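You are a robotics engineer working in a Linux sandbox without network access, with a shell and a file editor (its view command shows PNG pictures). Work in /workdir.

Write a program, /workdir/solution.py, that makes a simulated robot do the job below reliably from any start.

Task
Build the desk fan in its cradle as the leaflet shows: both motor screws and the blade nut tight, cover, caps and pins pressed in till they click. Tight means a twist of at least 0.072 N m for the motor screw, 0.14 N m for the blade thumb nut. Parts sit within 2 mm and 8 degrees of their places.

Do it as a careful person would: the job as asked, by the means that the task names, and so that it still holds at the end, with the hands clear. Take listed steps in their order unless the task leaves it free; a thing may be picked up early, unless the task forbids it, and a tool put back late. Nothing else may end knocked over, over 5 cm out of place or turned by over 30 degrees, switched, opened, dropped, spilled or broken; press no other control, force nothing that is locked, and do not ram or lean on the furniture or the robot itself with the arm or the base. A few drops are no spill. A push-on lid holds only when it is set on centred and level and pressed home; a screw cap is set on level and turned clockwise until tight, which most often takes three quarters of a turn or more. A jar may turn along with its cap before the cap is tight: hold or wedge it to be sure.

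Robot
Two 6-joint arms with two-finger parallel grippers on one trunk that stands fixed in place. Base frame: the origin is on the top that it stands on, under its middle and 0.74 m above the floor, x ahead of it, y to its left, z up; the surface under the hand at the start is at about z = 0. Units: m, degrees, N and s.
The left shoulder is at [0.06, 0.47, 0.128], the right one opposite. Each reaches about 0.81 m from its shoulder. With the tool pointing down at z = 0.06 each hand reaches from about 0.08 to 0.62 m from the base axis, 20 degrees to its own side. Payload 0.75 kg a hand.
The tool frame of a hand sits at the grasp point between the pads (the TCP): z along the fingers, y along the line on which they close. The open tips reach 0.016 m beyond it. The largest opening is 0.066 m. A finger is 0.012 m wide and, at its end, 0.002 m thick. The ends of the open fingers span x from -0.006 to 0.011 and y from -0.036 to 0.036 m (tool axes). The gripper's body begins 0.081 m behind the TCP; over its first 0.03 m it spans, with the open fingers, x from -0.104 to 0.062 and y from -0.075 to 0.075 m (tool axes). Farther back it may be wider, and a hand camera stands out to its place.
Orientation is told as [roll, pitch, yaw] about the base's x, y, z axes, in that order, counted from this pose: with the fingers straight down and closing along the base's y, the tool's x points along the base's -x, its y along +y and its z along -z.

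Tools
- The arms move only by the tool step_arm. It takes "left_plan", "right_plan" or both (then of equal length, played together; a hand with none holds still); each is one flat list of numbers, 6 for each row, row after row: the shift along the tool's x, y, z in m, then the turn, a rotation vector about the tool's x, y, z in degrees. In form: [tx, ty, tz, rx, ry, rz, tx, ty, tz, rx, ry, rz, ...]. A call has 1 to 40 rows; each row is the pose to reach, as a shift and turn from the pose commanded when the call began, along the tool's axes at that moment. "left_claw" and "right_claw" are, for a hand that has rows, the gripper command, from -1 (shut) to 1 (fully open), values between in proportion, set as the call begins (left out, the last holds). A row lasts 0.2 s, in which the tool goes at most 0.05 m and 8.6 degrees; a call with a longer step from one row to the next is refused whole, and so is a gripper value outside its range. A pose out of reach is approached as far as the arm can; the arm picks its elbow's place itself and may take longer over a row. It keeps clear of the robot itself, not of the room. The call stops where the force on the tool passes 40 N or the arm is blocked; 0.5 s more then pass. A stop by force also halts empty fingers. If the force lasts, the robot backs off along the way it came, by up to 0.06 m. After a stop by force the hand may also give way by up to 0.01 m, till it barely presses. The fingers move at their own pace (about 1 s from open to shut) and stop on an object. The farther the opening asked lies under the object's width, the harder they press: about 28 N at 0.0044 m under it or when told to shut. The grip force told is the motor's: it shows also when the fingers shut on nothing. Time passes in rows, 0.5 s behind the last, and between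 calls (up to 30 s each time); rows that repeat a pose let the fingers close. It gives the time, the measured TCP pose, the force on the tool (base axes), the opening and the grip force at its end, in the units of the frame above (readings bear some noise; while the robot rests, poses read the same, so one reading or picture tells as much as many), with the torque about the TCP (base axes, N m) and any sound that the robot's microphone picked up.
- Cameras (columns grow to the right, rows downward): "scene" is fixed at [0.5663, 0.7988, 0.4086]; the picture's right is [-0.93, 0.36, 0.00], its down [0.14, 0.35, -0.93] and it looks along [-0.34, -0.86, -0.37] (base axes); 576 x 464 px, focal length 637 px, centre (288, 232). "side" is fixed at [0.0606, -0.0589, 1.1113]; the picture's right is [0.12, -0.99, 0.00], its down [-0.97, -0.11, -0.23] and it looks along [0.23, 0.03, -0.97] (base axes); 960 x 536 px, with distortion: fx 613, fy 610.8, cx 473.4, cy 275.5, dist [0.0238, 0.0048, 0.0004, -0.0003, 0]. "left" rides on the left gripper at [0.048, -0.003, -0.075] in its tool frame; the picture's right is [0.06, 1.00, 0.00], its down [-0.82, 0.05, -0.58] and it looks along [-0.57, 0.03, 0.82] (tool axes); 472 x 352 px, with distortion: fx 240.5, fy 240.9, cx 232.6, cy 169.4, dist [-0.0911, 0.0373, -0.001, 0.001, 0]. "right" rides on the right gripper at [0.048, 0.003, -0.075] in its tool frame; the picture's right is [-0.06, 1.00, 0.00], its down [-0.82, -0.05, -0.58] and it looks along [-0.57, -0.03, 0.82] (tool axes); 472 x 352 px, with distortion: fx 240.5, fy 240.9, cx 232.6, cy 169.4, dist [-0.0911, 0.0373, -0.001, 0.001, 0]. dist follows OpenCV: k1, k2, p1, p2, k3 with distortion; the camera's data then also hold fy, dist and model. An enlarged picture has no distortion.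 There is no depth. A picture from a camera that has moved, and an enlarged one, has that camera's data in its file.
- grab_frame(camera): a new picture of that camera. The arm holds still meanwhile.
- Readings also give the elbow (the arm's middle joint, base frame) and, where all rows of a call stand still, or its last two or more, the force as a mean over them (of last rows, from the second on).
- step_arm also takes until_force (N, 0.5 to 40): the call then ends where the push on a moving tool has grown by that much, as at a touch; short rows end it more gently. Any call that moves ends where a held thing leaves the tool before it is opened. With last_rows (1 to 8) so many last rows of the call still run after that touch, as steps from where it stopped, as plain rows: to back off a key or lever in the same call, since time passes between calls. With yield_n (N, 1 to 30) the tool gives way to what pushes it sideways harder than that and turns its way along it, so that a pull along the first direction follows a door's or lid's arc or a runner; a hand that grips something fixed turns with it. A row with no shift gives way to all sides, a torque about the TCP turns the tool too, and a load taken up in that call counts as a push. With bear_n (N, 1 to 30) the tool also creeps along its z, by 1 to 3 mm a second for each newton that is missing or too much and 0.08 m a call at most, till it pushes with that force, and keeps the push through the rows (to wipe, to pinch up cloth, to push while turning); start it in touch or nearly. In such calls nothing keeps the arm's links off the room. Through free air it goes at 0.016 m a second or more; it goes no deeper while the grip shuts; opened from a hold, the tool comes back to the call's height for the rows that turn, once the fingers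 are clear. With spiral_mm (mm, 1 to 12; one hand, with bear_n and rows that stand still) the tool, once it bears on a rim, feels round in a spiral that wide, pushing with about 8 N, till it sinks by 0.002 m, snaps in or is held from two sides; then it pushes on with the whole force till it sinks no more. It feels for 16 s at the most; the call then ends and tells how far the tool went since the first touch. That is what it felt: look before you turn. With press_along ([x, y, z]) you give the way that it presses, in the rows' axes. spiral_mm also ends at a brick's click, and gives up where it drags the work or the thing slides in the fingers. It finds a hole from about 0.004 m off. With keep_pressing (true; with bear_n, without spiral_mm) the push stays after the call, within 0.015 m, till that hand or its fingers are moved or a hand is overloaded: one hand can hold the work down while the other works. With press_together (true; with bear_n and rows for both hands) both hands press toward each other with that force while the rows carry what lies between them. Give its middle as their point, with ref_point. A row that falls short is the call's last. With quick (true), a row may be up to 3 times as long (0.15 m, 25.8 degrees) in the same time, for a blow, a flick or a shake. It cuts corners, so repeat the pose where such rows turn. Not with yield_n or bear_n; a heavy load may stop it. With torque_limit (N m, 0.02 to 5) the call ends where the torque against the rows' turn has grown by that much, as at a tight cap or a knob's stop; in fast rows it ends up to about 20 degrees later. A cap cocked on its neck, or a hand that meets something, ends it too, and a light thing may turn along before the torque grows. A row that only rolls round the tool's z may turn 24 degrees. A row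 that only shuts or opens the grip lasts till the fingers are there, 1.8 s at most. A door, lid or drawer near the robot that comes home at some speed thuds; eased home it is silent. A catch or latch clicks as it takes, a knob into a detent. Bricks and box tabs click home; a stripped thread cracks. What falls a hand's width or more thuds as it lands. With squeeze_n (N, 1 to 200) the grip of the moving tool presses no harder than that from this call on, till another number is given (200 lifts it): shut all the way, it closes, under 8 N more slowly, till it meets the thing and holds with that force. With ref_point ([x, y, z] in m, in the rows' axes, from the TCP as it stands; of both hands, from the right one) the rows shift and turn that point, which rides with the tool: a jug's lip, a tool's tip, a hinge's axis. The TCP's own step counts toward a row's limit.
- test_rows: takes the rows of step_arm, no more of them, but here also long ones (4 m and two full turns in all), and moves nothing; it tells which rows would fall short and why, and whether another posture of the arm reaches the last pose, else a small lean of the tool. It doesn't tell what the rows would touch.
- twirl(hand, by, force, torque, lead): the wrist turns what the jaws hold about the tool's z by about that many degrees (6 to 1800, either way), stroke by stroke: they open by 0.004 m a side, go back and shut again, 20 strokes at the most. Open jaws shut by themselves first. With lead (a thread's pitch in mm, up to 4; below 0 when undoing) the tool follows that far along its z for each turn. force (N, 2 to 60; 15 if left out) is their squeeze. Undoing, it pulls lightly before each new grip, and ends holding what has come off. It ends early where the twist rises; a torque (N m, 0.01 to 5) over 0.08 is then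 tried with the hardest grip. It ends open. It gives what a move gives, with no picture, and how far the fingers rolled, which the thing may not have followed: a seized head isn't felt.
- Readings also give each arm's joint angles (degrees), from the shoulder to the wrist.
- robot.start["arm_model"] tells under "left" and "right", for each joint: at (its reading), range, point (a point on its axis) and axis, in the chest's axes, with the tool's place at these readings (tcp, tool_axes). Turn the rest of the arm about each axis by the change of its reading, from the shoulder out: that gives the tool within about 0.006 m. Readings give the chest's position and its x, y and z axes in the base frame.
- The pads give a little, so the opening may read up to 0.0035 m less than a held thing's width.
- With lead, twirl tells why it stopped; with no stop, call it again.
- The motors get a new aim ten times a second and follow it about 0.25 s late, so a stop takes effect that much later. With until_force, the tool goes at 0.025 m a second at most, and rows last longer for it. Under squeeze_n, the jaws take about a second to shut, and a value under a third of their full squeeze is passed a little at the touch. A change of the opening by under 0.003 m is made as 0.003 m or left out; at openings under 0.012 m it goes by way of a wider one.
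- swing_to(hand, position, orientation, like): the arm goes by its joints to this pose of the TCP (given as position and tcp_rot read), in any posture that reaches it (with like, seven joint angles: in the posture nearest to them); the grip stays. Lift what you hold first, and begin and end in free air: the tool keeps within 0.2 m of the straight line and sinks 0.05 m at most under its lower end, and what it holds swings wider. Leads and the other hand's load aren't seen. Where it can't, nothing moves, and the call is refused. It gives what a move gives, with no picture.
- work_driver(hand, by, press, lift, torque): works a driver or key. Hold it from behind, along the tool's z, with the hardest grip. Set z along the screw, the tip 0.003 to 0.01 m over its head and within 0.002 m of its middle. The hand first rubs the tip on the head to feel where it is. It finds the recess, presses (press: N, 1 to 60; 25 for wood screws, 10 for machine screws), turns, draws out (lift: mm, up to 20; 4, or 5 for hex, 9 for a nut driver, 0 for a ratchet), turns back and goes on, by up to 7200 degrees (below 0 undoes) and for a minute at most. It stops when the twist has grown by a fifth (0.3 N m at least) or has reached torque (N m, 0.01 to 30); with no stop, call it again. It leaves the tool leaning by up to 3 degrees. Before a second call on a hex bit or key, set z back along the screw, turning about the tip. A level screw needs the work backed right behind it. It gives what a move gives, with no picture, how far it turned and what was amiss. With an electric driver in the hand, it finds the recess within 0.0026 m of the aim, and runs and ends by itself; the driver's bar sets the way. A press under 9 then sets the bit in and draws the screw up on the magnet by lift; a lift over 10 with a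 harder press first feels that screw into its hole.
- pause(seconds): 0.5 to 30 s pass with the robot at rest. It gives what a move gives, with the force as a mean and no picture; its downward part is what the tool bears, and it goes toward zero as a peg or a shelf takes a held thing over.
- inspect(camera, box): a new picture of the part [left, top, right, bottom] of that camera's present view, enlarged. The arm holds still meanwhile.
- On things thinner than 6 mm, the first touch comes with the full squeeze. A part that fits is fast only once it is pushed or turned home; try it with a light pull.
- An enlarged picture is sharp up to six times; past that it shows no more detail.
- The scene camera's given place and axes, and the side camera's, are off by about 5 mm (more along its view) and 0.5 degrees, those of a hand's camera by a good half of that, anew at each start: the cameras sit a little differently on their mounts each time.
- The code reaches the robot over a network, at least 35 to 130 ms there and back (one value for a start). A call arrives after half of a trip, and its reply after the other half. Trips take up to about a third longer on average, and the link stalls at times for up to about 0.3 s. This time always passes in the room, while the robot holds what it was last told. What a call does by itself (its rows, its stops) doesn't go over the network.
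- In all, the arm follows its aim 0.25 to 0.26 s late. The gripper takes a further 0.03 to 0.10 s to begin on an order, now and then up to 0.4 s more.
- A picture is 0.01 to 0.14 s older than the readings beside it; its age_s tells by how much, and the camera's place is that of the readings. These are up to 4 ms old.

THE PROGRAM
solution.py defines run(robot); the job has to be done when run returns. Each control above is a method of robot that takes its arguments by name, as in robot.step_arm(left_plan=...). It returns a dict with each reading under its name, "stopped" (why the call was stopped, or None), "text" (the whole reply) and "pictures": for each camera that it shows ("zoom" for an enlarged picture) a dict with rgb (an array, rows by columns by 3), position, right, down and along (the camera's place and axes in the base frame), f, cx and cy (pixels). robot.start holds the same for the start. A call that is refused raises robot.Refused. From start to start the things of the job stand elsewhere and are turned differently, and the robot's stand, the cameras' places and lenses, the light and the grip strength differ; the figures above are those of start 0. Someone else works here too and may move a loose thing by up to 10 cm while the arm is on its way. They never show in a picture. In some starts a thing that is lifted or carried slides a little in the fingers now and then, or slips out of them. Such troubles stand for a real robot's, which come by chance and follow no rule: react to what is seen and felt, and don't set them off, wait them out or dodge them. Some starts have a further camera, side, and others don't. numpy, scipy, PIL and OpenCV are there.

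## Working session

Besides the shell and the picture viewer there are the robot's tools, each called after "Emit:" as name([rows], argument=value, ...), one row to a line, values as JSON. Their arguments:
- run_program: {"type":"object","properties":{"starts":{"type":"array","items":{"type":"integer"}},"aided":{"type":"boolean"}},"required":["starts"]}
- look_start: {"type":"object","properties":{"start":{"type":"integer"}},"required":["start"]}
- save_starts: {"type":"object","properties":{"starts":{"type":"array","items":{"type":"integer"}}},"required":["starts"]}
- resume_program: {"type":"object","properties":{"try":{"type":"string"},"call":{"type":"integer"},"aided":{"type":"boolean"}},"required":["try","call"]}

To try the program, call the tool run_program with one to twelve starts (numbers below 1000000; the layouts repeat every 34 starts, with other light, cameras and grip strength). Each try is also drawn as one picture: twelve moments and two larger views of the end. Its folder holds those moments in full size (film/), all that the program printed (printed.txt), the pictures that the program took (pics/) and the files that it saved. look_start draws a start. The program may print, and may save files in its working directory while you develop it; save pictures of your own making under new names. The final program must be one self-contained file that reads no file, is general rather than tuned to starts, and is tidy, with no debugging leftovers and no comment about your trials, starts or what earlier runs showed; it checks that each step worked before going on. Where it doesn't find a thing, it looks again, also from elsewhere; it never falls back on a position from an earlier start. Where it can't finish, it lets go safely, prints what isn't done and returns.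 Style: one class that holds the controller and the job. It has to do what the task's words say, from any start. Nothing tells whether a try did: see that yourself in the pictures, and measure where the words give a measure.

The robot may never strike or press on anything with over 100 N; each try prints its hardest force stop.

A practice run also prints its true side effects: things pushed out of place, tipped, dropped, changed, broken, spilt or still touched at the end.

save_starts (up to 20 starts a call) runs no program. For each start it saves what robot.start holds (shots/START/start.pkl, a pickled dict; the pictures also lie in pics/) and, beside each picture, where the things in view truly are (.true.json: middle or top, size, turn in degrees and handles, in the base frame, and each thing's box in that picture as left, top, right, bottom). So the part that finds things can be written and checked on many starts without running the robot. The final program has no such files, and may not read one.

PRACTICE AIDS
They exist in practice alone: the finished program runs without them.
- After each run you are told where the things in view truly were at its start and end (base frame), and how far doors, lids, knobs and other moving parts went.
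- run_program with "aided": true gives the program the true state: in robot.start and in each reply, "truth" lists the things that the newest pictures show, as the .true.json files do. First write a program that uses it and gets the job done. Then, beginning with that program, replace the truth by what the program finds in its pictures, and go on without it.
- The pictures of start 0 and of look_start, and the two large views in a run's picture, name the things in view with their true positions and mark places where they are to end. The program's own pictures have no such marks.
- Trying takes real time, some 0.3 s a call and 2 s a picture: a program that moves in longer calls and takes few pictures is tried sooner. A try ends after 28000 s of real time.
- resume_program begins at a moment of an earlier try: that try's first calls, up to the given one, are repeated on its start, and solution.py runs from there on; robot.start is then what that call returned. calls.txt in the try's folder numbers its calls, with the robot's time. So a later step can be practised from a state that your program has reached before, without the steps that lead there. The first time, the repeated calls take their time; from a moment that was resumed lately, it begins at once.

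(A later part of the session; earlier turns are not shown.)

```bash
cd /workdir; cat src/30_vision.py src/40_look.py src/42_survey.py
```

```text
    # ---------------------------------------------------------- edge fitting

    @staticmethod
    def project(picture, points):
        """Pixels and depths of points."""
        seen = apply(picture.view, points)
        depth = np.maximum(seen[..., 2], 1e-3)
        return seen[..., :2] / depth[..., None] * picture.f + picture.centre, depth

    @staticmethod
    def hides(model, points, eye):
        """Whether the model stands between the eye and each point (all in its frame)."""
        way = unit(eye - points)
        if not model.top:
            probes, hidden = points[:, None] + way[:, None] * np.arange(0.8, 34, 1.2)[:, None] * MM, False
            for a, b, ra, rb, _ in model.tubes:
                share = (probes - a) @ (b - a) / norm(b - a) ** 2
                off = norm(probes - a - share[..., None] * (b - a))
                hidden |= ((share > 0) & (share < 1) & (off < ra + (rb - ra) * share - 0.35 * MM)).any(1)
            return hidden
        rise = np.maximum(way[:, 2], 0.05)
        near = np.maximum((model.floor - points[:, 2]) / rise, 1.2 * MM)
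        far = np.minimum((model.top - points[:, 2]) / rise, norm(eye - points))
        run = near[:, None] + np.maximum(far - near, 0)[:, None] * np.linspace(0, 1, 48) ** 1.5
        probes = points[:, None] + way[:, None] * run[..., None]
        cells = np.clip(np.round(probes[..., :2] / MM * 2 + 400).astype(int), 0, 799)
        return (model.relief[cells[..., 1], cells[..., 0]] > probes[..., 2] + 0.3 * MM).any(1)

    @staticmethod
    def behind_fingers(picture, points):
        """Whether a finger stands between the camera and each point."""
        both = np.vstack([inverse(picture.view)[:3, 3], points])
        hidden = np.zeros(len(points), bool)
        for (tool, width), side in itertools.product(picture.hands, (1, -1)):
            local = apply(inverse(tool), both) * (1, side, 1) - (0, width / 2, 0)
            outside = local @ FINGER_WEDGE[:, :3].T - FINGER_WEDGE[:, 3]
            at_eye, at_point = outside[0], outside[1:]
            slope = at_point - at_eye
            cut = -at_eye / np.where(np.abs(slope) < 1e-12, 1e-12, slope)
            enter = np.where(slope < 0, cut, 0).max(1)
            leave = np.where(slope >= 0, cut, 1).min(1)
            hidden |= np.maximum(enter, 0) < np.minimum(leave, 1)
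        return hidden

    def edges(self, model, pose, picture, screens=()):
        """The model's edge points that the picture can show, with tangents and tints."""
        eye = inverse(picture.view @ pose)[:3, 3]
        points, tangents, tints = [model.points], [model.tangents], [model.tints]
        for a, b, ra, rb, tint in model.tubes:
            axis = unit(b - a)
            across = eye - a - axis * ((eye - a) @ axis)
            lean = (ra + (rb - ra) * ((eye - a) @ axis) / norm(b - a)) / max(norm(across), 1e-6)
            if abs(lean) < 0.9:
                count = max(int(norm(b - a) / model.step), 2)
                share = ((np.arange(count) + 0.5) / count)[:, None]
                for side in (1, -1):
                    out = unit(across) * lean + side * np.cross(axis, unit(across)) * np.sqrt(1 - lean ** 2)
                    start, end = a + out * ra, b + out * rb
                    points.append(start + (end - start) * share)
                    tangents.append(np.tile(side * unit(end - start), (count, 1)))
                    tints.append(np.tile(tint, (count, 1)))
        points, tangents, tints = np.vstack(points), np.vstack(tangents), np.vstack(tints)
        pixels, depth = self.project(picture, apply(pose, points))
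        shown = (pixels > 4).all(1) & (pixels < np.array(picture.image.shape[1::-1]) - 5).all(1) & (depth > 0.02)
        points, tangents, tints = points[shown], tangents[shown], tints[shown]
        shown = ~self.hides(model, points, eye) & ~self.behind_fingers(picture, apply(pose, points))
        for other, place in screens:
            into = inverse(place) @ pose
            shown &= ~self.hides(other, apply(into, points), apply(into, eye))
        return points[shown], tangents[shown], tints[shown]

    def outline(self, picture, pose, points, tangents):
        """Pixels, outward normals and pixels per metre of edge points."""
        pixels, depth = self.project(picture, apply(pose, points))
        along = unit(self.project(picture, apply(pose, points + tangents * 1e-4))[0] - pixels)
        return pixels, np.c_[-along[:, 1], along[:, 0]], picture.f / depth

    @staticmethod
    def match(picture, pixels, normals, tints, reach):
        """For each edge point the offset (px) and contrast of the best edge within its reach (px)."""
        span = int(np.clip(np.ceil(reach.max()), 2, 40)) + 2
        offsets = np.arange(-span, span + 1)
        along = np.c_[normals[:, 1], -normals[:, 0]]
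        line = pixels[:, None] + normals[:, None] * offsets[:, None]
        profile = 0
        for aside in (-1.5, 0, 1.5):
            at = (line + aside * along[:, None]).astype(np.float32)
            profile = profile + cv2.remap(picture.image, at, None, cv2.INTER_LINEAR,
                                          borderMode=cv2.BORDER_REPLICATE) / 3
        fall = profile[:, :-2] - profile[:, 2:]
        fall = np.where(tints.any(1)[:, None], np.einsum("nkc,nc->nk", fall, tints), norm(fall) * 0.6)
        before, here, after = fall[:, :-2], fall[:, 1:-1], fall[:, 2:]
        offsets = offsets[2:-2]
        peak = (here > before) & (here >= after) & (np.abs(offsets) <= reach[:, None] + 1)
        strong = np.maximum(np.where(peak, here, 0).max(1, keepdims=True), 1e-6)
        merit = np.where(peak, np.minimum(here / strong, 0.6), 0) * np.exp(-(offsets / reach[:, None]) ** 2)
        rows, best = np.arange(len(pixels)), merit.argmax(1)
        a, b, c = before[rows, best], here[rows, best], after[rows, best]
        fine = np.clip((a - c) / np.minimum(2 * (a - 2 * b + c), -1e-6), -0.5, 0.5)
        return offsets[best] + fine, np.where(merit[rows, best] > 0, b, 0)

    def fit(self, model, pictures, guess, slack, reach, screens=(), prior=None):
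        """Fits the model's pose to the pictures.

        slack: how far (mm, degrees; the model's axes) it may lie from the prior pose.
        reach: how far (mm) from the guess its edges are sought at first.
        The result tells the share of the edges that were found, and how sure the pose is.
        """
        pose, prior = guess, guess if prior is None else prior
        stiffness = 1 / (np.array(slack, float) * UNITS) ** 2
        result = SimpleNamespace(pose=guess, share=0.0, count=0, spread=np.full(6, np.inf), grip=np.zeros((6, 6)))
        reaches = [reach] + [r for r in (4.0, 2.5, 1.5, 1.0) if r < reach] + [0.7, 0.6]
        for number, reach in enumerate(reaches):
            if number in (0, 2):
                sets = [(p, *self.edges(model, pose, p, screens)) for p in pictures]
                sets = [s for s in sets if len(s[1])]
            if not sets:
                return result
            rows, misses, contrasts, noises = [], [], [], []
            for picture, points, tangents, tints in sets:
                pixels, normals, scale = self.outline(picture, pose, points, tangents)
                offset, contrast = self.match(picture, pixels, normals, tints, np.maximum(reach * MM * scale, 1.5))
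                to_camera = picture.view @ pose
                seen = apply(to_camera, points)
                pull = np.c_[normals, -(normals * seen[:, :2]).sum(1) / seen[:, 2]] @ to_camera[:3, :3]
                rows.append(np.c_[pull, np.cross(points, pull)])
                misses.append(offset / scale)
                contrasts.append(contrast)
                noises.append(np.hypot(0.25 / scale, 0.08 * MM))
            rows, misses, contrasts, noises = (np.concatenate(x) for x in (rows, misses, contrasts, noises))
            trust = np.clip((contrasts - 1.0) / 4.0, 0, 1)
            away, change = step_of(inverse(prior) @ pose), np.zeros(6)
            for limit in (1.2, 0.8, 0.6, 0.45):
                limit = np.maximum(limit * reach * MM, 4 * noises)
                weight = trust * np.clip(1 - ((misses - rows @ change) / limit) ** 2, 0, 1) ** 2 / (3 * noises) ** 2
                grip = rows.T @ (rows * weight[:, None])
                change = np.linalg.solve(grip + np.diag(stiffness), rows.T @ (weight * misses) - stiffness * away)
            pose = pose @ motion(change)
        found = trust * (np.abs(misses - rows @ change) < 3 * noises)
        return SimpleNamespace(pose=pose, share=found.mean(), count=found.sum(), grip=grip,
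                               spread=np.sqrt(np.diag(np.linalg.inv(grip + np.diag(stiffness)))))

    def search(self, model, picture, guess, radius, yaws, grain, keep=3, screens=()):
        """The best few poses among the guess shifted (mm) and turned on the level."""
        pivot = shift(*apply(guess, model.middle))
        blur = max(0.55 * grain * MM * picture.f / self.project(picture, pivot[:3, 3])[1], 0.6)
        shrink = min(1.0, 1.2 / blur)
        image = cv2.resize(picture.image, None, fx=shrink, fy=shrink, interpolation=cv2.INTER_AREA)
        image = cv2.GaussianBlur(image, (0, 0), blur * shrink)
        slopes = np.concatenate([cv2.Sobel(image, cv2.CV_32F, 1, 0), cv2.Sobel(image, cv2.CV_32F, 0, 1)], 2) / 4
        slopes[[0, -1]] = slopes[:, [0, -1]] = 0
        side = np.arange(-int(radius / grain), int(radius / grain) + 1) * grain * MM
        grid = np.array([(x, y, 0) for x in side for y in side if np.hypot(x, y) <= radius * MM + 1e-9])
        found, listed = [], np.inf
        for yaw in yaws:
            pose = pivot @ turn(z=yaw) @ inverse(pivot) @ guess
            if abs(yaw - listed) > 20:
                listed, edges = yaw, self.edges(model, pose, picture, screens)
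                points, tangents, tints = (x[::max(len(edges[0]) // 90, 1)] for x in edges)
            if len(points) < 8:
                continue
            pixels, normals, _ = self.outline(picture, pose, points, tangents)
            at = np.round((self.project(picture, apply(pose, points) + grid[:, None])[0] + 0.5) * shrink - 0.5).astype(int)
            slope = slopes[np.clip(at[..., 1], 0, len(image) - 1), np.clip(at[..., 0], 0, image.shape[1] - 1)]
            fall = -(slope[..., :3] * normals[:, :1] + slope[..., 3:] * normals[:, 1:])
            fall = np.where(tints.any(1), (fall * tints).sum(2), norm(fall) * 0.6)
            score = (fall / (np.abs(fall) + 4)).mean(1)
            found.append((score.max(), shift(*grid[score.argmax()]) @ pose, points))
        best = []
        for _, pose, points in sorted(found, key=lambda item: -item[0]):
            if all(norm(apply(pose, points) - apply(other, points)).max() > 4 * grain * MM for other in best):
                best.append(pose)
            if len(best) == keep:
                break
        return best

    # --------------------------------------------------------------- looking

    def picture(self, arm, points=None, margin=6.0, most=5.0):
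        """An undistorted picture from a hand's camera, enlarged to the points with a margin (mm)."""
        size, lens = arm.size, arm.lens
        low, high = np.zeros(2), size
        if points is not None:
            seen = apply(inverse(self.tool(arm) @ arm.mount), points)
            depth = np.maximum(seen[:, 2:], 0.02)
            rays = np.clip(np.vstack([(seen[:, :2] + way * margin * MM) / depth for way in (1, -1)]), -1.2, 1.2)
            square = (rays ** 2).sum(1, keepdims=True)
            pixels = rays * (1 + lens["dist"][0] * square + lens["dist"][1] * square ** 2) * lens["f"]
            pixels = np.clip(pixels + (lens["cx"], lens["cy"]), 0, size)
            span = size * np.clip((np.ptp(pixels, axis=0) / size).max(), 1 / most, 1)
            low = np.clip((pixels.min(0) + pixels.max(0) - span) / 2, 0, size - span)
            high = low + span
        return self.snap(arm, low, high)

    def snap(self, arm, low, high):
        shot = self.robot.inspect(camera=arm.name, box=np.r_[low, high].tolist())["pictures"]["zoom"]
        read = self.told_angles(arm, self.told_camera(shot) @ inverse(arm.told_mount))
        tool, mate = chain(arm.base, read + arm.zeros)[6], self.other(arm)
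        image = shot["rgb"].astype(np.float32)
        return SimpleNamespace(image=cv2.GaussianBlur(image, (0, 0), 0.7), f=shot["f"], read=read, tool=tool,
                               centre=np.array([shot["cx"], shot["cy"]]) - 0.5, view=inverse(tool @ arm.mount),
                               hands=[(tool, arm.width), (self.tool(mate), mate.width)])

    def eye_pose(self, arm, target, distance, roll=0.0, slant=(0.0, 0.0), up=0.25):
        """The tool pose from which the camera sees the target, above the fingers, from that far.

        slant: the line of sight's lean (degrees) outward from the shoulder and to the left of that.
        roll: the camera's turn about that line; at 0 the fingers are on the shoulder's side.
        """
        out = np.degrees(np.arctan2(*(np.array(target) - arm.base[:3, 3])[1::-1]))
        sight = shift(*target) @ turn(z=out) @ turn(slant[1], -slant[0]) @ turn(z=roll - 90) @ turn(x=180)
        return sight @ shift(z=-distance) @ turn(x=-np.degrees(np.arctan(up))) @ inverse(arm.mount)

    # ----------------------------------------------------------- calibration

    def match_readings(self):
        """Learns how the told places of the cameras go with the told tool poses."""
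        steps = {arm.name: [] for arm in self.arms}
        for _ in range(4):
            self.note(self.robot.pause(seconds=1.5))
            for arm in self.arms:
                shot = self.robot.inspect(camera=arm.name, box=[0, 0, *arm.size.tolist()])["pictures"]["zoom"]
                steps[arm.name].append(step_of(inverse(self.told_pose(arm.name) @ arm.told_mount) @ self.told_camera(shot)))
        for arm in self.arms:
            arm.told_mount = arm.told_mount @ motion(np.mean(steps[arm.name][1:], 0))

    def recalibrate(self, arm):
        """Fits the arm's errors to all its sights of the cradle."""
        reads = np.array([sight.read for sight in arm.sights])

        def misses(errors):
            base, zeros, mount = self.geometry(arm, errors)
            cameras = chain(base, reads + zeros)[:, 6] @ mount
            return np.array([sight.scale @ step_of(camera @ sight.cradle) for sight, camera in zip(arm.sights, cameras)])

        for number in range(6):
            miss = misses(arm.errors)
            trust = 1 / np.sqrt(1 + (miss ** 2).sum(1, keepdims=True) / (15 if number > 2 else np.inf))
            slopes = np.array([((misses(arm.errors + step) - miss) * trust).ravel() for step in np.eye(18) * 1e-6]).T / 1e-6
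            rows = np.r_[slopes, np.diag(1 / DOUBT)]
            arm.errors = arm.errors - np.linalg.lstsq(rows, np.r_[(miss * trust).ravel(), arm.errors / DOUBT], rcond=None)[0]
        arm.base, arm.zeros, arm.mount = self.geometry(arm, arm.errors)
        self.note_stands()
        return (misses(arm.errors) ** 2).sum(1)

    def sight_cradle(self, arm):
        """Finds the cradle in a new picture and adds that to the arm's sights."""
        count = len(arm.sights)
        picture = self.picture(arm) if count < 2 else self.picture(arm, CRADLE.points, 25 if count < 4 else 8)
        tries = [(12, 2, (0,))] * (count > 3) + [(40, 3, (-4, 0, 4))] * (count > 0) + [(110, 4.5, range(-8, 9, 4))]
        for radius, grain, yaws in tries:
            fits = []
            for guess in self.search(CRADLE, picture, shift(), radius, yaws, grain):
                for lean in [(0, 0)] + [(4, 0), (-4, 0), (0, 4), (0, -4)] * (radius > 20):
                    rough = self.fit(CRADLE, [picture], guess @ turn(*lean), (20, 20, 20, 5, 5, 5), 3 * grain)
                    fits.append(self.fit(CRADLE, [picture], rough.pose, (20, 20, 20, 5, 5, 5), 3))
            best = max(fits, key=lambda fit: fit.count, default=None)
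            if best and best.share > 0.62 and best.count > 200:
                noise = 2 * np.linalg.inv(best.grip) + np.diag(np.array([0.25, 0.25, 0.25, 0.06, 0.06, 0.06]) * UNITS) ** 2
                arm.sights.append(SimpleNamespace(read=picture.read, cradle=picture.view @ best.pose,
                                                  scale=np.linalg.inv(np.linalg.cholesky(noise))))
                return self.recalibrate(arm)

    def calibrate(self, arm):
        """Looks at the cradle from many sides to learn where the arm and its camera truly are."""
        views = [(0.36, 0, (10, 0)), (0.34, 60, (15, 0)), (0.34, -60, (15, 0)), (0.3, 0, (-5, 15)), (0.3, 180, (15, 0)),
                 (0.27, 110, (30, -15)), (0.27, -110, (30, 15)), (0.3, 0, (30, -20)), (0.25, 90, (0, 10)),
                 (0.25, -90, (0, -10)), (0.24, 150, (-5, -12)), (0.24, -150, (35, 12)), (0.26, 30, (20, 25)),
                 (0.26, -30, (-5, -22)), (0.3, 75, (35, 0)), (0.3, -75, (5, 20)), (0.33, 20, (0, 0))]
        for distance, roll, slant in views:
            for _ in range(40):
                goal = posture(arm.base, self.eye_pose(arm, (0.015, 0, 0), distance, roll, slant, 0.3))
                if goal is not None and self.room(arm, goal) > 0.03 and chain(arm.base, goal)[6, 2, 3] > 0.11:
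                    self.travel(arm, goal, rest=2)
                    misses = self.sight_cradle(arm)
                    if misses is not None and (misses < 25).sum() >= 12:
                        return
                    break
                distance, roll = distance + self.random.normal(0.002, 0.01), roll + self.random.normal(0, 8)
                slant = slant + self.random.normal((1, 0), 3)
        if len(arm.sights) < 6:
            raise Trouble("the cradle wasn't found")


    # ---------------------------------------------------------------- survey

    def viewpoint(self, arm, target, distance, floor=0.1, slant=(0, 0), scatter=14):
        """A free posture, near the present one, in which the camera sees the target; with its cost."""
        best = (np.inf, None)
        for attempt in range(260):
            if attempt > 90 and best[1] is not None:
                break
            away = self.random.normal(0, scatter * (0.4 + attempt / 130), 2)
            far = distance * self.random.uniform(0.92, 1.08 + attempt / 1000)
            pose = self.eye_pose(arm, target, far, self.random.uniform(-180, 180), away + slant)
            goal = posture(arm.base, pose)
            if goal is None or pose[2, 3] < floor or goal[2] < 30 * DEG:
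                continue
            cost = norm(away) / 10 + np.abs(goal - self.angles(arm)).max() * 0.5
            if cost < best[0] and self.room(arm, goal).min() > 0.022:
                sight = np.linspace(target, (pose @ arm.mount)[:3, 3], 12)[3:]
                if self.gaps(sight).min() > 0.015:
                    best = (cost, goal)
        return best

    def sweep(self, spots):
        """Overlapping pictures of the bench round the spots."""
        pictures = []
        for arm in self.arms:
            for x, y in spots:
                if (y > 0) == (arm is self.left):
                    cost, goal = self.viewpoint(arm, (x, y, 0), 0.29, 0.12)
                    if goal is not None:
                        self.work_with(arm)
                        self.travel(arm, goal)
                        pictures.append(self.snap(arm, arm.size * (0.19, 0.02), arm.size * (0.81, 0.64)))
        return pictures

    def work_with(self, arm):
        """Gets the other arm out of the way."""
        mate = self.other(arm)
        if np.abs(self.angles(mate) - PARKED * (mate.side, 1, 1, 1, 1, 1)).max() > 4 * DEG:
            self.park(mate)
```

```bash
cd /workdir; cat src/50_things.py src/55_handle.py src/60_job.py; cat dev/run.py; cat solution.py
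```

```text
    # ---------------------------------------------------------------- things

    def add_thing(self, part, pose):
        thing = SimpleNamespace(part=part, name=f"{part.name} {len(self.things)}", fitted=False)
        self.things.append(thing)
        self.note_thing(thing, pose)
        return thing

    def note_thing(self, thing, pose):
        """Records where a thing stands, and the room that it takes."""
        thing.pose = pose
        if tilt(pose) < 8:
            x, y, z = pose[:3, 3] / MM
            self.blocks[thing.name] = thing.part.blocks + (x, y, heading(pose), 0, 0, 0, z)
        else:
            thing.pose = pose if thing.part.fold else belly_down(pose)
            (x, y, z), r = apply(pose, thing.part.balls[:, :3]).T / MM, thing.part.balls[:, 3] / MM
            self.blocks[thing.name] = np.c_[x, y, 0 * r, r, r, r, z + r]

    def the(self, part):
        return next(thing for thing in self.things if thing.part is part)

    def screens(self, arm, thing):
        """The other things that may hide some of the thing from the arm's camera."""
        screens = []
        for other in self.things:
            if arm.load is not None and other is arm.load.thing:
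                if other is not thing:
                    screens.append((other.part.model, self.tool(arm) @ arm.load.pose))
            elif other is not thing and other.name in self.blocks:
                apart = norm(other.pose[:2, 3] - thing.pose[:2, 3])
                if apart < other.part.radius + thing.part.radius + 0.03:
                    screens.append((other.part.model, other.pose))
        return screens

    def close_up(self, arm, part, pose, margin):
        return self.picture(arm, apply(pose, part.balls[:, :3]), margin + part.balls[:, 3].max() / MM)

    @staticmethod
    def slack(part, aside, up, lean, spin):
        return aside, aside, up, lean, lean, spin if part.fold else 0.01

    def locate(self, arm, thing, radius):
        """Fits a standing thing in a new picture; it is sought that far (mm) from where it was."""
        part, screens = thing.part, self.screens(arm, thing)
        picture = self.close_up(arm, part, thing.pose, radius + 3)
        guesses = [thing.pose]
        if radius > 3:
            guesses += self.search(part.model, picture, thing.pose, radius, (-4, 0, 4) if part.fold else (0,), 1, 2, screens)
        slack = self.slack(part, 8, 1.5, 0.4, 8) if tilt(thing.pose) < 30 else (0.7, 8, 8, 10, 2, 0.01)
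        best = max((self.fit(part.model, [picture], guess, slack, 2, screens) for guess in guesses), key=lambda fit: fit.count)
        if best.share > 0.55 and best.count > 25:
            self.note_thing(thing, best.pose)
            return True
        return False

    def examine(self, thing):
        """Finds out from two sides how a pin lies."""
        middle = apply(thing.pose, PIN.model.middle)
        arm = min(self.arms, key=lambda arm: norm(arm.base[:2, 3] - middle[:2]))
        self.work_with(arm)
        pictures = []
        for slant in ((12, 22), (12, -22)):
            _, goal = self.viewpoint(arm, middle, 0.15, 0.06, slant, 7)
            if goal is not None:
                self.travel(arm, goal, rest=3)
                pictures.append(self.picture(arm, [middle], 28))
        screens = self.screens(arm, thing)
        guesses = [guess for picture in pictures
                   for guess in self.search(PIN.model, picture, thing.pose, 10, range(0, 360, 8), 1, 2, screens)]
        fits = [self.fit(PIN.model, pictures, guess, (5, 5, 5, 12, 12, 0.01), 3, screens) for guess in guesses]
        best = max(fits, key=lambda fit: fit.count, default=None)
        if best is None or best.share < 0.55:
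            raise Moved("a push pin isn't where it was")
        self.note_thing(thing, best.pose)

    def check_load(self, arm, radius=2.5):
        """Fits the held thing in a new picture, and returns its pose."""
        load, part = arm.load, arm.load.part
        if not part.width - 5 * MM < arm.width < part.width + 3.5 * MM:
            raise Trouble(f"the {part.name} isn't held well")
        picture = self.close_up(arm, part, self.tool(arm) @ load.pose, radius + 3)
        guess = picture.tool @ load.pose
        hold = apply(guess, part.hold)
        closing = picture.tool[:3, 1]
        guesses = [shift(*hold) @ turn(*closing * lean) @ shift(*-hold) @ guess for lean in (0, 5, -5)]
        slack = self.slack(part, 2, 1.5, 3, 3)
        best = max((self.fit(part.model, [picture], start, slack, radius, prior=guess) for start in guesses), key=lambda fit: fit.count)
        if best.share < 0.45:
            raise Trouble(f"the {part.name} isn't seen in the fingers")
        load.pose = inverse(picture.tool) @ best.pose
        return best.pose

    # -------------------------------------------------------------- grasping

    @staticmethod
    def grasps(thing):
        """The ways to hold a thing, as the tool's poses in the thing's frame."""
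        part = thing.part
        if part is DRIVER:
            yield shift(*part.hold) @ turn(y=-14) @ DOWN @ shift(-3 * MM, 0, -2 * MM)
            return
        if part is ROTOR:
            for gap, closing in itertools.product(range(106, 466, 72), ACROSS):
                yield turn(z=gap) @ shift(5 * MM, 0, part.hold[2]) @ turn(z=closing) @ DOWN @ shift(*-FINGER_ENDS)
            return
        if part is NUT:
            yield from (shift(*part.hold) @ turn(z=closing) @ DOWN @ shift(z=-FINGER_ENDS[2]) for closing in part.closings)
            return
        if part is PIN:
            for lean, closing in itertools.product(range(-50, 51, 10), ACROSS):
                aslant = shift(*part.hold) @ turn(y=tilt(thing.pose) + lean) @ shift(-lean / 20 * MM, 0, -4.5 * MM)
                yield aslant @ turn(z=closing) @ DOWN @ shift(*-FINGER_ENDS)
            return
        for closing, lean in itertools.product(part.closings, (0, 10, -10, 20, -20, 30, -30)):
            ends = shift(*part.hold) @ turn(z=closing) @ shift(z=3 * MM * abs(np.sin(lean * DEG)))
            yield ends @ turn(y=lean) @ DOWN @ shift(*-FINGER_ENDS)

    def ease(self, arm, poses, width, touching):
        """How awkward it is for the arm to take the tool poses; infinite where it can't."""
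        postures = [posture(arm.base, pose) for pose in poses]
        if any(angles is None for angles in postures):
            return np.inf
        body, fingers = (gaps.min() / MM for gaps in self.clearance(arm, postures, width, None, touching, True))
        if body < 8 or fingers < -0.5:
            return np.inf
        margins = np.minimum(postures - LOWEST, HIGHEST - postures).min(0) / DEG
        return (np.maximum(1 - margins / (10, 10, 22, 20, 22, 20), 0) ** 2).sum() * 6 \
            + max(1 - body / 30, 0) ** 2 * 3 + max(1 - fingers / 5, 0) ** 2 * 6 + ((180 - tilt(poses[0])) / 17) ** 2

    def plan(self, thing, seats, touching=(), arms=None):
        """The best way to take the thing to one of the seats: (cost, arm, grasp, seat)."""
        part, picks = thing.part, []
        for arm, grasp in itertools.product(arms or self.arms, self.grasps(thing)):
            tool = thing.pose @ grasp
            poses = [tool, tool @ shift(z=-0.05), raised(tool, 0.025)]
            picks.append((self.ease(arm, poses, part.width + part.spare, [thing.name]), arm, grasp))
        best = (np.inf, None, None, None)
        for cost, arm, grasp in sorted(picks, key=lambda pick: pick[0])[:60]:
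            for seat in seats if cost < best[0] - 0.1 else ():
                poses = [seat @ grasp, raised(seat @ grasp, 0.045)]
                total = cost + self.ease(arm, poses, part.width + 6 * MM, [thing.name, *touching])
                if total < best[0]:
                    best = (total, arm, grasp, seat)
        return best

    def pick(self, arm, thing, grasp):
        """Takes the thing up, steered by the camera."""
        part, planned = thing.part, thing.pose
        self.work_with(arm)
        self.set_claw(arm, part.width + part.spare)
        depth = max(part.blocks[:, 6].max() * MM - part.hold[2], 0)
        self.travel(arm, thing.pose @ grasp @ shift(z=-depth - 0.035), rest=2)
        if not self.locate(arm, thing, 10):
            raise Moved(f"the {part.name} isn't where it was")
        self.glide(arm, thing.pose @ grasp @ shift(z=-0.018), rest=2)
        if not self.locate(arm, thing, 2):
            raise Moved(f"the {part.name} isn't where it was")
        self.settle(arm, thing.pose @ grasp @ shift(z=-0.011), 0.9, FINGER_ENDS, 2)
        self.glide(arm, thing.pose @ grasp, 0.004, rest=2)
        self.settle(arm, thing.pose @ grasp, 0.9, FINGER_ENDS, 0.7, 4)
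        self.set_claw(arm, 0)
        pose = inverse(self.tool(arm)) @ thing.pose
        pose[1, 3] -= apply(pose, part.hold)[1]
        arm.load = SimpleNamespace(thing=thing, part=part, pose=pose)
        del self.blocks[thing.name]
        self.glide(arm, raised(self.tool(arm), 0.022), 0.006, rest=1)
        self.check_load(arm)

    # ------------------------------------------------------------- inserting

    def pushing(self, arm, point, force):
        """The joint offsets that make the arm push at a point with that force."""
        return jacobian(chain(arm.base, self.angles(arm)), point)[:3].T @ force / STIFFNESS

    def relax(self, arm):
        """Aims the arm at where it is, so that it pushes no more."""
        self.drive(arm, [self.angles(arm)], push=arm.lag[arm.way, range(6)] - arm.lag.mean(0), rest=1, learn=False)

    def press(self, arm, goal, point, forces, rest=3):
        """Pushes down with each force in turn, keeping the tool plumb with the goal; yields after each.

        point: where it pushes, in the tool's frame. What it yields is how far (mm) that is above its goal.
        """
        def height():
            return apply(self.tool(arm), point)[2] - apply(goal, point)[2]

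        trim = np.zeros(6)
        for force in forces:
            plumb = posture(arm.base, raised(goal, height()))
            if plumb is None:
                raise Trouble(f"out of the {arm.name} arm's reach")
            trim = np.clip(trim + 0.7 * (plumb - self.angles(arm)), -1.5 * DEG, 1.5 * DEG)
            push = self.pushing(arm, apply(goal, point), (0, 0, -force))
            friction = arm.lag.mean(0) + np.array([0, -1, -1, 0, 0, 0]) * np.sign(push) * PLAY
            self.aim_at(arm, [plumb - arm.zeros - friction + push + trim] * (1 + rest))
            yield height() / MM

    def let_go(self, arm, gap=8):
        load = arm.load
        self.relax(arm)
        self.note_thing(load.thing, self.tool(arm) @ load.pose)
        self.set_claw(arm, load.part.width + gap * MM)
        arm.load = None
        self.glide(arm, self.tool(arm) @ shift(z=-0.03), 0.006, rest=1)

    def insert(self, arm, guide, place, entry):
        """Lowers the held thing to its place in the guide's frame; returns how far (mm) it stays above.

        entry: how far (mm) above its place it first meets something.
        """
        load = arm.load

        def goal(height):
            return raised(guide.pose @ place, height * MM) @ inverse(load.pose)

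        self.travel(arm, goal(entry + 22), rest=2)
        for height in (entry + 8, entry + 2):
            self.check_load(arm)
            if guide.part is not None:
                self.locate(arm, guide, 2)
            self.glide(arm, goal(height), 0.006, rest=2)
        self.settle(arm, goal(entry + 2), 0.45, load.pose[:3, 3], 1.0)
        push = self.pushing(arm, (guide.pose @ place)[:3, 3], (0, 0, -3))
        self.glide(arm, goal(0), 0.003, rest=3, push=push, learn=False)
        return step_of(inverse(guide.pose @ place) @ self.tool(arm) @ load.pose) / UNITS

    def free_seats(self, thing, near):
        """Poses in which the thing could lie on the bare bench, the nearest to a point first."""
        part = thing.part
        grid = np.array([(x, y, 0) for x in np.arange(-0.2, 0.21, 0.02) for y in np.arange(-0.34, 0.35, 0.02)])
        free = grid[self.gaps(grid, [thing.name]) > part.radius + (0.04 if part is PIN else 0.018)]
        lie = shift(z=4.1 * MM) @ turn(y=-80) @ shift(z=-0.016) if part is PIN else shift()
        for spot in free[np.argsort(norm(free[:, :2] - near))][::3][:12]:
            yield [shift(*spot) @ turn(z=yaw) @ lie for yaw in range(0, 360, 30)]

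    def set_aside(self, thing, near):
        for seats in self.free_seats(thing, near):
            cost, arm, grasp, seat = self.plan(thing, seats)
            if arm is not None:
                self.pick(arm, thing, grasp)
                self.insert(arm, BENCH_TOP, seat, 3)
                self.let_go(arm)
                return
        raise Trouble(f"no place to put the {thing.part.name}")

    # ------------------------------------------------------------------- job

    def mount(self, thing, guide, place, entry):
        """Takes a thing to its place on the guide, by way of the bench's middle if no one arm can."""
        fold = thing.part.fold
        places = [place @ turn(z=yaw) for yaw in np.arange(0, 360, 360 / (fold if fold in range(1, 6) else 24))]
        touching = [self.the(HOUSING).name, "plate", "brackets"]
        cost, arm, grasp, seat = self.plan(thing, [guide.pose @ place for place in places], touching)
        if arm is None:
            self.set_aside(thing, (-0.13, 0.02))
            cost, arm, grasp, seat = self.plan(thing, [guide.pose @ place for place in places], touching)
        place = inverse(guide.pose) @ seat
        self.pick(arm, thing, grasp)
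        self.insert(arm, guide, place, entry)
        return arm
"""development runner: builds the program from src/, logs, checkpoints"""
import sys,os,glob,pickle,traceback,time
sys.path.insert(0,'/workdir/dev')
SRC=''.join(open(f).read() for f in sorted(glob.glob('/workdir/src/*.py')))
open('fan_built.py','w').write(SRC) if os.getcwd().startswith('/workdir/runs') else None
import linecache; linecache.cache['fan']=(len(SRC),None,SRC.splitlines(True),'fan')
exec(compile(SRC,'fan','exec'),globals())
np.set_printoptions(precision=2,suppress=True,linewidth=160)
RUN=os.path.basename(os.getcwd()); START=int(RUN.split('start')[-1].split('_')[0]) if 'start' in RUN else None
LOG=open('log.txt','w',buffering=1) if START is not None else sys.stdout
T0=time.time()
class Spy:
    def __init__(s,robot): s.r=robot; s.n=0; s.start=robot.start; s.Refused=robot.Refused; s.clock=robot.start.get('clock',0); s.truth=robot.start.get('truth')
    def __getattr__(s,k):
        f=getattr(s.r,k)
        def g(**a):
            out=f(**a); s.n+=1; s.clock=out.get('clock',s.clock)
            if out.get('truth') is not None: s.truth=out['truth']
            if out.get('stopped'): log('STOPPED',k,out['stopped'])
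            for l in out.get('text','').split('\n'):
                if 'sound' in l or 'heard' in l or 'short' in l: log('TEXT',l)
            return out
        return g
SPY=None
def log(*a): print(f'[{SPY.n if SPY else 0} {SPY.clock if SPY else 0:.0f}s {time.time()-T0:.0f}r]',*a,file=LOG)
def checkpoint(b,name):
    b.note(b.robot.pause(seconds=.5))
    d={k:v for k,v in b.__dict__.items() if k!='robot'}
    pickle.dump((SPY.n,d),open(f'/workdir/ck/{START}_{name}.pkl','wb')); log('CHECKPOINT',name,SPY.n); print('ck',name,RUN,SPY.n)
def begin(robot,name=None):
    global SPY
    SPY=Spy(robot)
    if name is None: return FanBuilder(SPY)
    b=FanBuilder.__new__(FanBuilder); SPY.n,d=pickle.load(open(f'/workdir/ck/{START}_{name}.pkl','rb')); b.__dict__.update(d); b.robot=SPY; b.note(robot.start); return b
def guarded(fn):
    def run(robot):
        try: fn(robot)
        except Exception:
            t=traceback.format_exc(); log(t); print('\n'.join(l for l in t.split('\n') if not set(l)<=set(' ^~'))[-700:])
    return run
# ---- parts survive pickling by name; pictures and fits are recorded
PARTS={v.name:v for v in list(globals().values()) if isinstance(v,SimpleNamespace) and hasattr(v,'closings')}
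MODELS={**{n:p.model for n,p in PARTS.items()},'cradle':CRADLE}
class Pk(pickle.Pickler):
    def persistent_id(s,o):
        if isinstance(o,SimpleNamespace):
            if hasattr(o,'closings'): return ('p',o.name)
            if hasattr(o,'relief'): return ('m',next(n for n,m in MODELS.items() if m is o))
class Un(pickle.Unpickler):
    def persistent_load(s,k): return PARTS.get(k[1]) if k[0]=='p' else MODELS.get(k[1])
def dump(o,f):
    with open(f,'wb') as h: Pk(h).dump(o)
def load(f): return Un(open(f,'rb')).load()
def checkpoint(b,name):
    b.note(b.robot.pause(seconds=.5))
    dump((SPY.n,{k:v for k,v in b.__dict__.items() if k!='robot'}),f'/workdir/ck/{START}_{name}.pkl'); log('CHECKPOINT',name,SPY.n); print('ck',name,RUN,SPY.n)
def begin(robot,name=None):
    global SPY
    SPY=Spy(robot); record()
    if name is None: return FanBuilder(SPY)
    b=FanBuilder.__new__(FanBuilder); SPY.n,d=load(f'/workdir/ck/{START}_{name}.pkl'); b.__dict__.update(d); b.robot=SPY; b.note(robot.start); return b
def P6(X): return step_of(X)/UNITS
def mname(m): return next((n for n,x in MODELS.items() if x is m),'?')
RECENT=[]
def flush(keep=0):
    while len(RECENT)>keep:
        p=RECENT.pop(0); q=SimpleNamespace(**p.__dict__); q.image=cv2.imencode('.jpg',np.clip(p.image+.5,0,255).astype(np.uint8),[1,97,cv2.IMWRITE_JPEG_SAMPLING_FACTOR,cv2.IMWRITE_JPEG_SAMPLING_FACTOR_444])[1]; q.slopes=None
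        dump(q,f'p/{p.n:04d}.pkl')
def record():
    os.makedirs('p',exist_ok=True); snap,fit=FanBuilder.snap,FanBuilder.fit
    def snap2(s,*a,**k):
        p=snap(s,*a,**k); p.n=SPY.n; p.fits={}; RECENT.append(p); flush(30); return p
    def fit2(s,model,pictures,guess,slack,reach,screens=(),prior=None,**k):
        r=fit(s,model,pictures,guess,slack,reach,screens,prior,**k); n=mname(model)
        for p in pictures:
            if hasattr(p,'fits') and (n not in p.fits or r.count>p.fits[n][0].count): p.fits[n]=(r,list(screens),guess if prior is None else prior)
        return r
    FanBuilder.snap,FanBuilder.fit=snap2,fit2
def trace(name,show):
    f=getattr(FanBuilder,name)
    def g(s,*a,**k):
        r=f(s,*a,**k); log(name,*show(s,r,*a,**k)); return r
    setattr(FanBuilder,name,g)
def lastfit(part):
    r=RECENT[-1].fits.get(part.name); return (f'share {r[0].share:.2f} n {r[0].count:.0f} moved',P6(inverse(r[2])@r[0].pose)) if r else ('nofit',)
def guarded(fn):
    def run(robot):
        try: fn(robot)
        except Exception:
            t=traceback.format_exc(); log(t); print('\n'.join(l for l in t.split('\n') if not set(l)<=set(' ^~'))[-700:])
        flush()
    return run
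def things_from_truth(b):
    from truths import truth
    K=dict(housing=HOUSING,eared=MOTOR,screw=SCREW,rotor=ROTOR,nut=NUT,pack=BATTERY,board=BOARD,cover=COVER,wheel=WHEEL,guard=GUARD,pin=PIN,hub=HUB); b.things=[]
    for t in truth(START)[0]:
        P=next((p for k,p in K.items() if k in t['name']),None)
        if P is PIN: b.add_thing(P,lying(*t['w'][:2],t['yaw'],t['w'][2])@turn(y=80)@shift(z=-.016))
        elif P: b.add_thing(P,lying(*t['w'][:2],t['yaw']+180*(P is ROTOR),.021*(P is SCREW)))
def traces():
    trace('locate',lambda s,r,arm,t,*a,**k:(t.name,r,*lastfit(t.part)))
    trace('check_load',lambda s,r,arm,*a,**k:(arm.load.part.name,'w',arm.width,*lastfit(arm.load.part)))
    trace('settle',lambda s,r,*a,**k:(f'{r:.2f}',))
    trace('examine',lambda s,r,t:(t.name,t.pose[:3,3]/MM,f'tilt {tilt(t.pose):.0f}',*lastfit(PIN)[:1]))
    trace('insert',lambda s,r,*a,**k:(r,))
    trace('plan',lambda s,r,t,*a,**k:(t.name,f'{r[0]:.1f}',r[1] and (r[1].name,round(180-tilt(t.pose@r[2])),round(180-tilt(r[3]@r[2])))))
def tr(k): return [(t['centre'],t['yaw'],t['tilt']) for t in SPY.truth or () if k in t['name']]
def claw_trace():
    f=FanBuilder.set_claw
    def g(s,arm,width,**k):
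        a=s.tool(arm); f(s,arm,width,**k); log('claw',arm.name,f'{width/MM:.1f} -> {arm.width/MM:.1f} F',s.reply[arm.name+'_finger_force'],'ends',apply(a,FINGER_ENDS)/MM,'then',P6(inverse(a)@s.tool(arm))[:3])
    FanBuilder.set_claw=g
import sys; sys.path.insert(0,'/workdir/dev')
from run import *
@guarded
def run(robot):
    b=begin(robot,'nut_down'); arm=b.left; M=b.the(MOTOR)
    for k in range(22):
        t=b.roll(arm,3 if k<12 else 8,stride=2,rest=1)
        if k%2: b.picture(arm,[M.pose[:3,3]+(0,0,.04)],30)
        log(k,f'{b.angles(arm)[5]/DEG:.1f} trail {t:.2f}',b.reply['left_wrist_torque'],*((tr('nut'),tr('housing')) if k%2 else ()))
```

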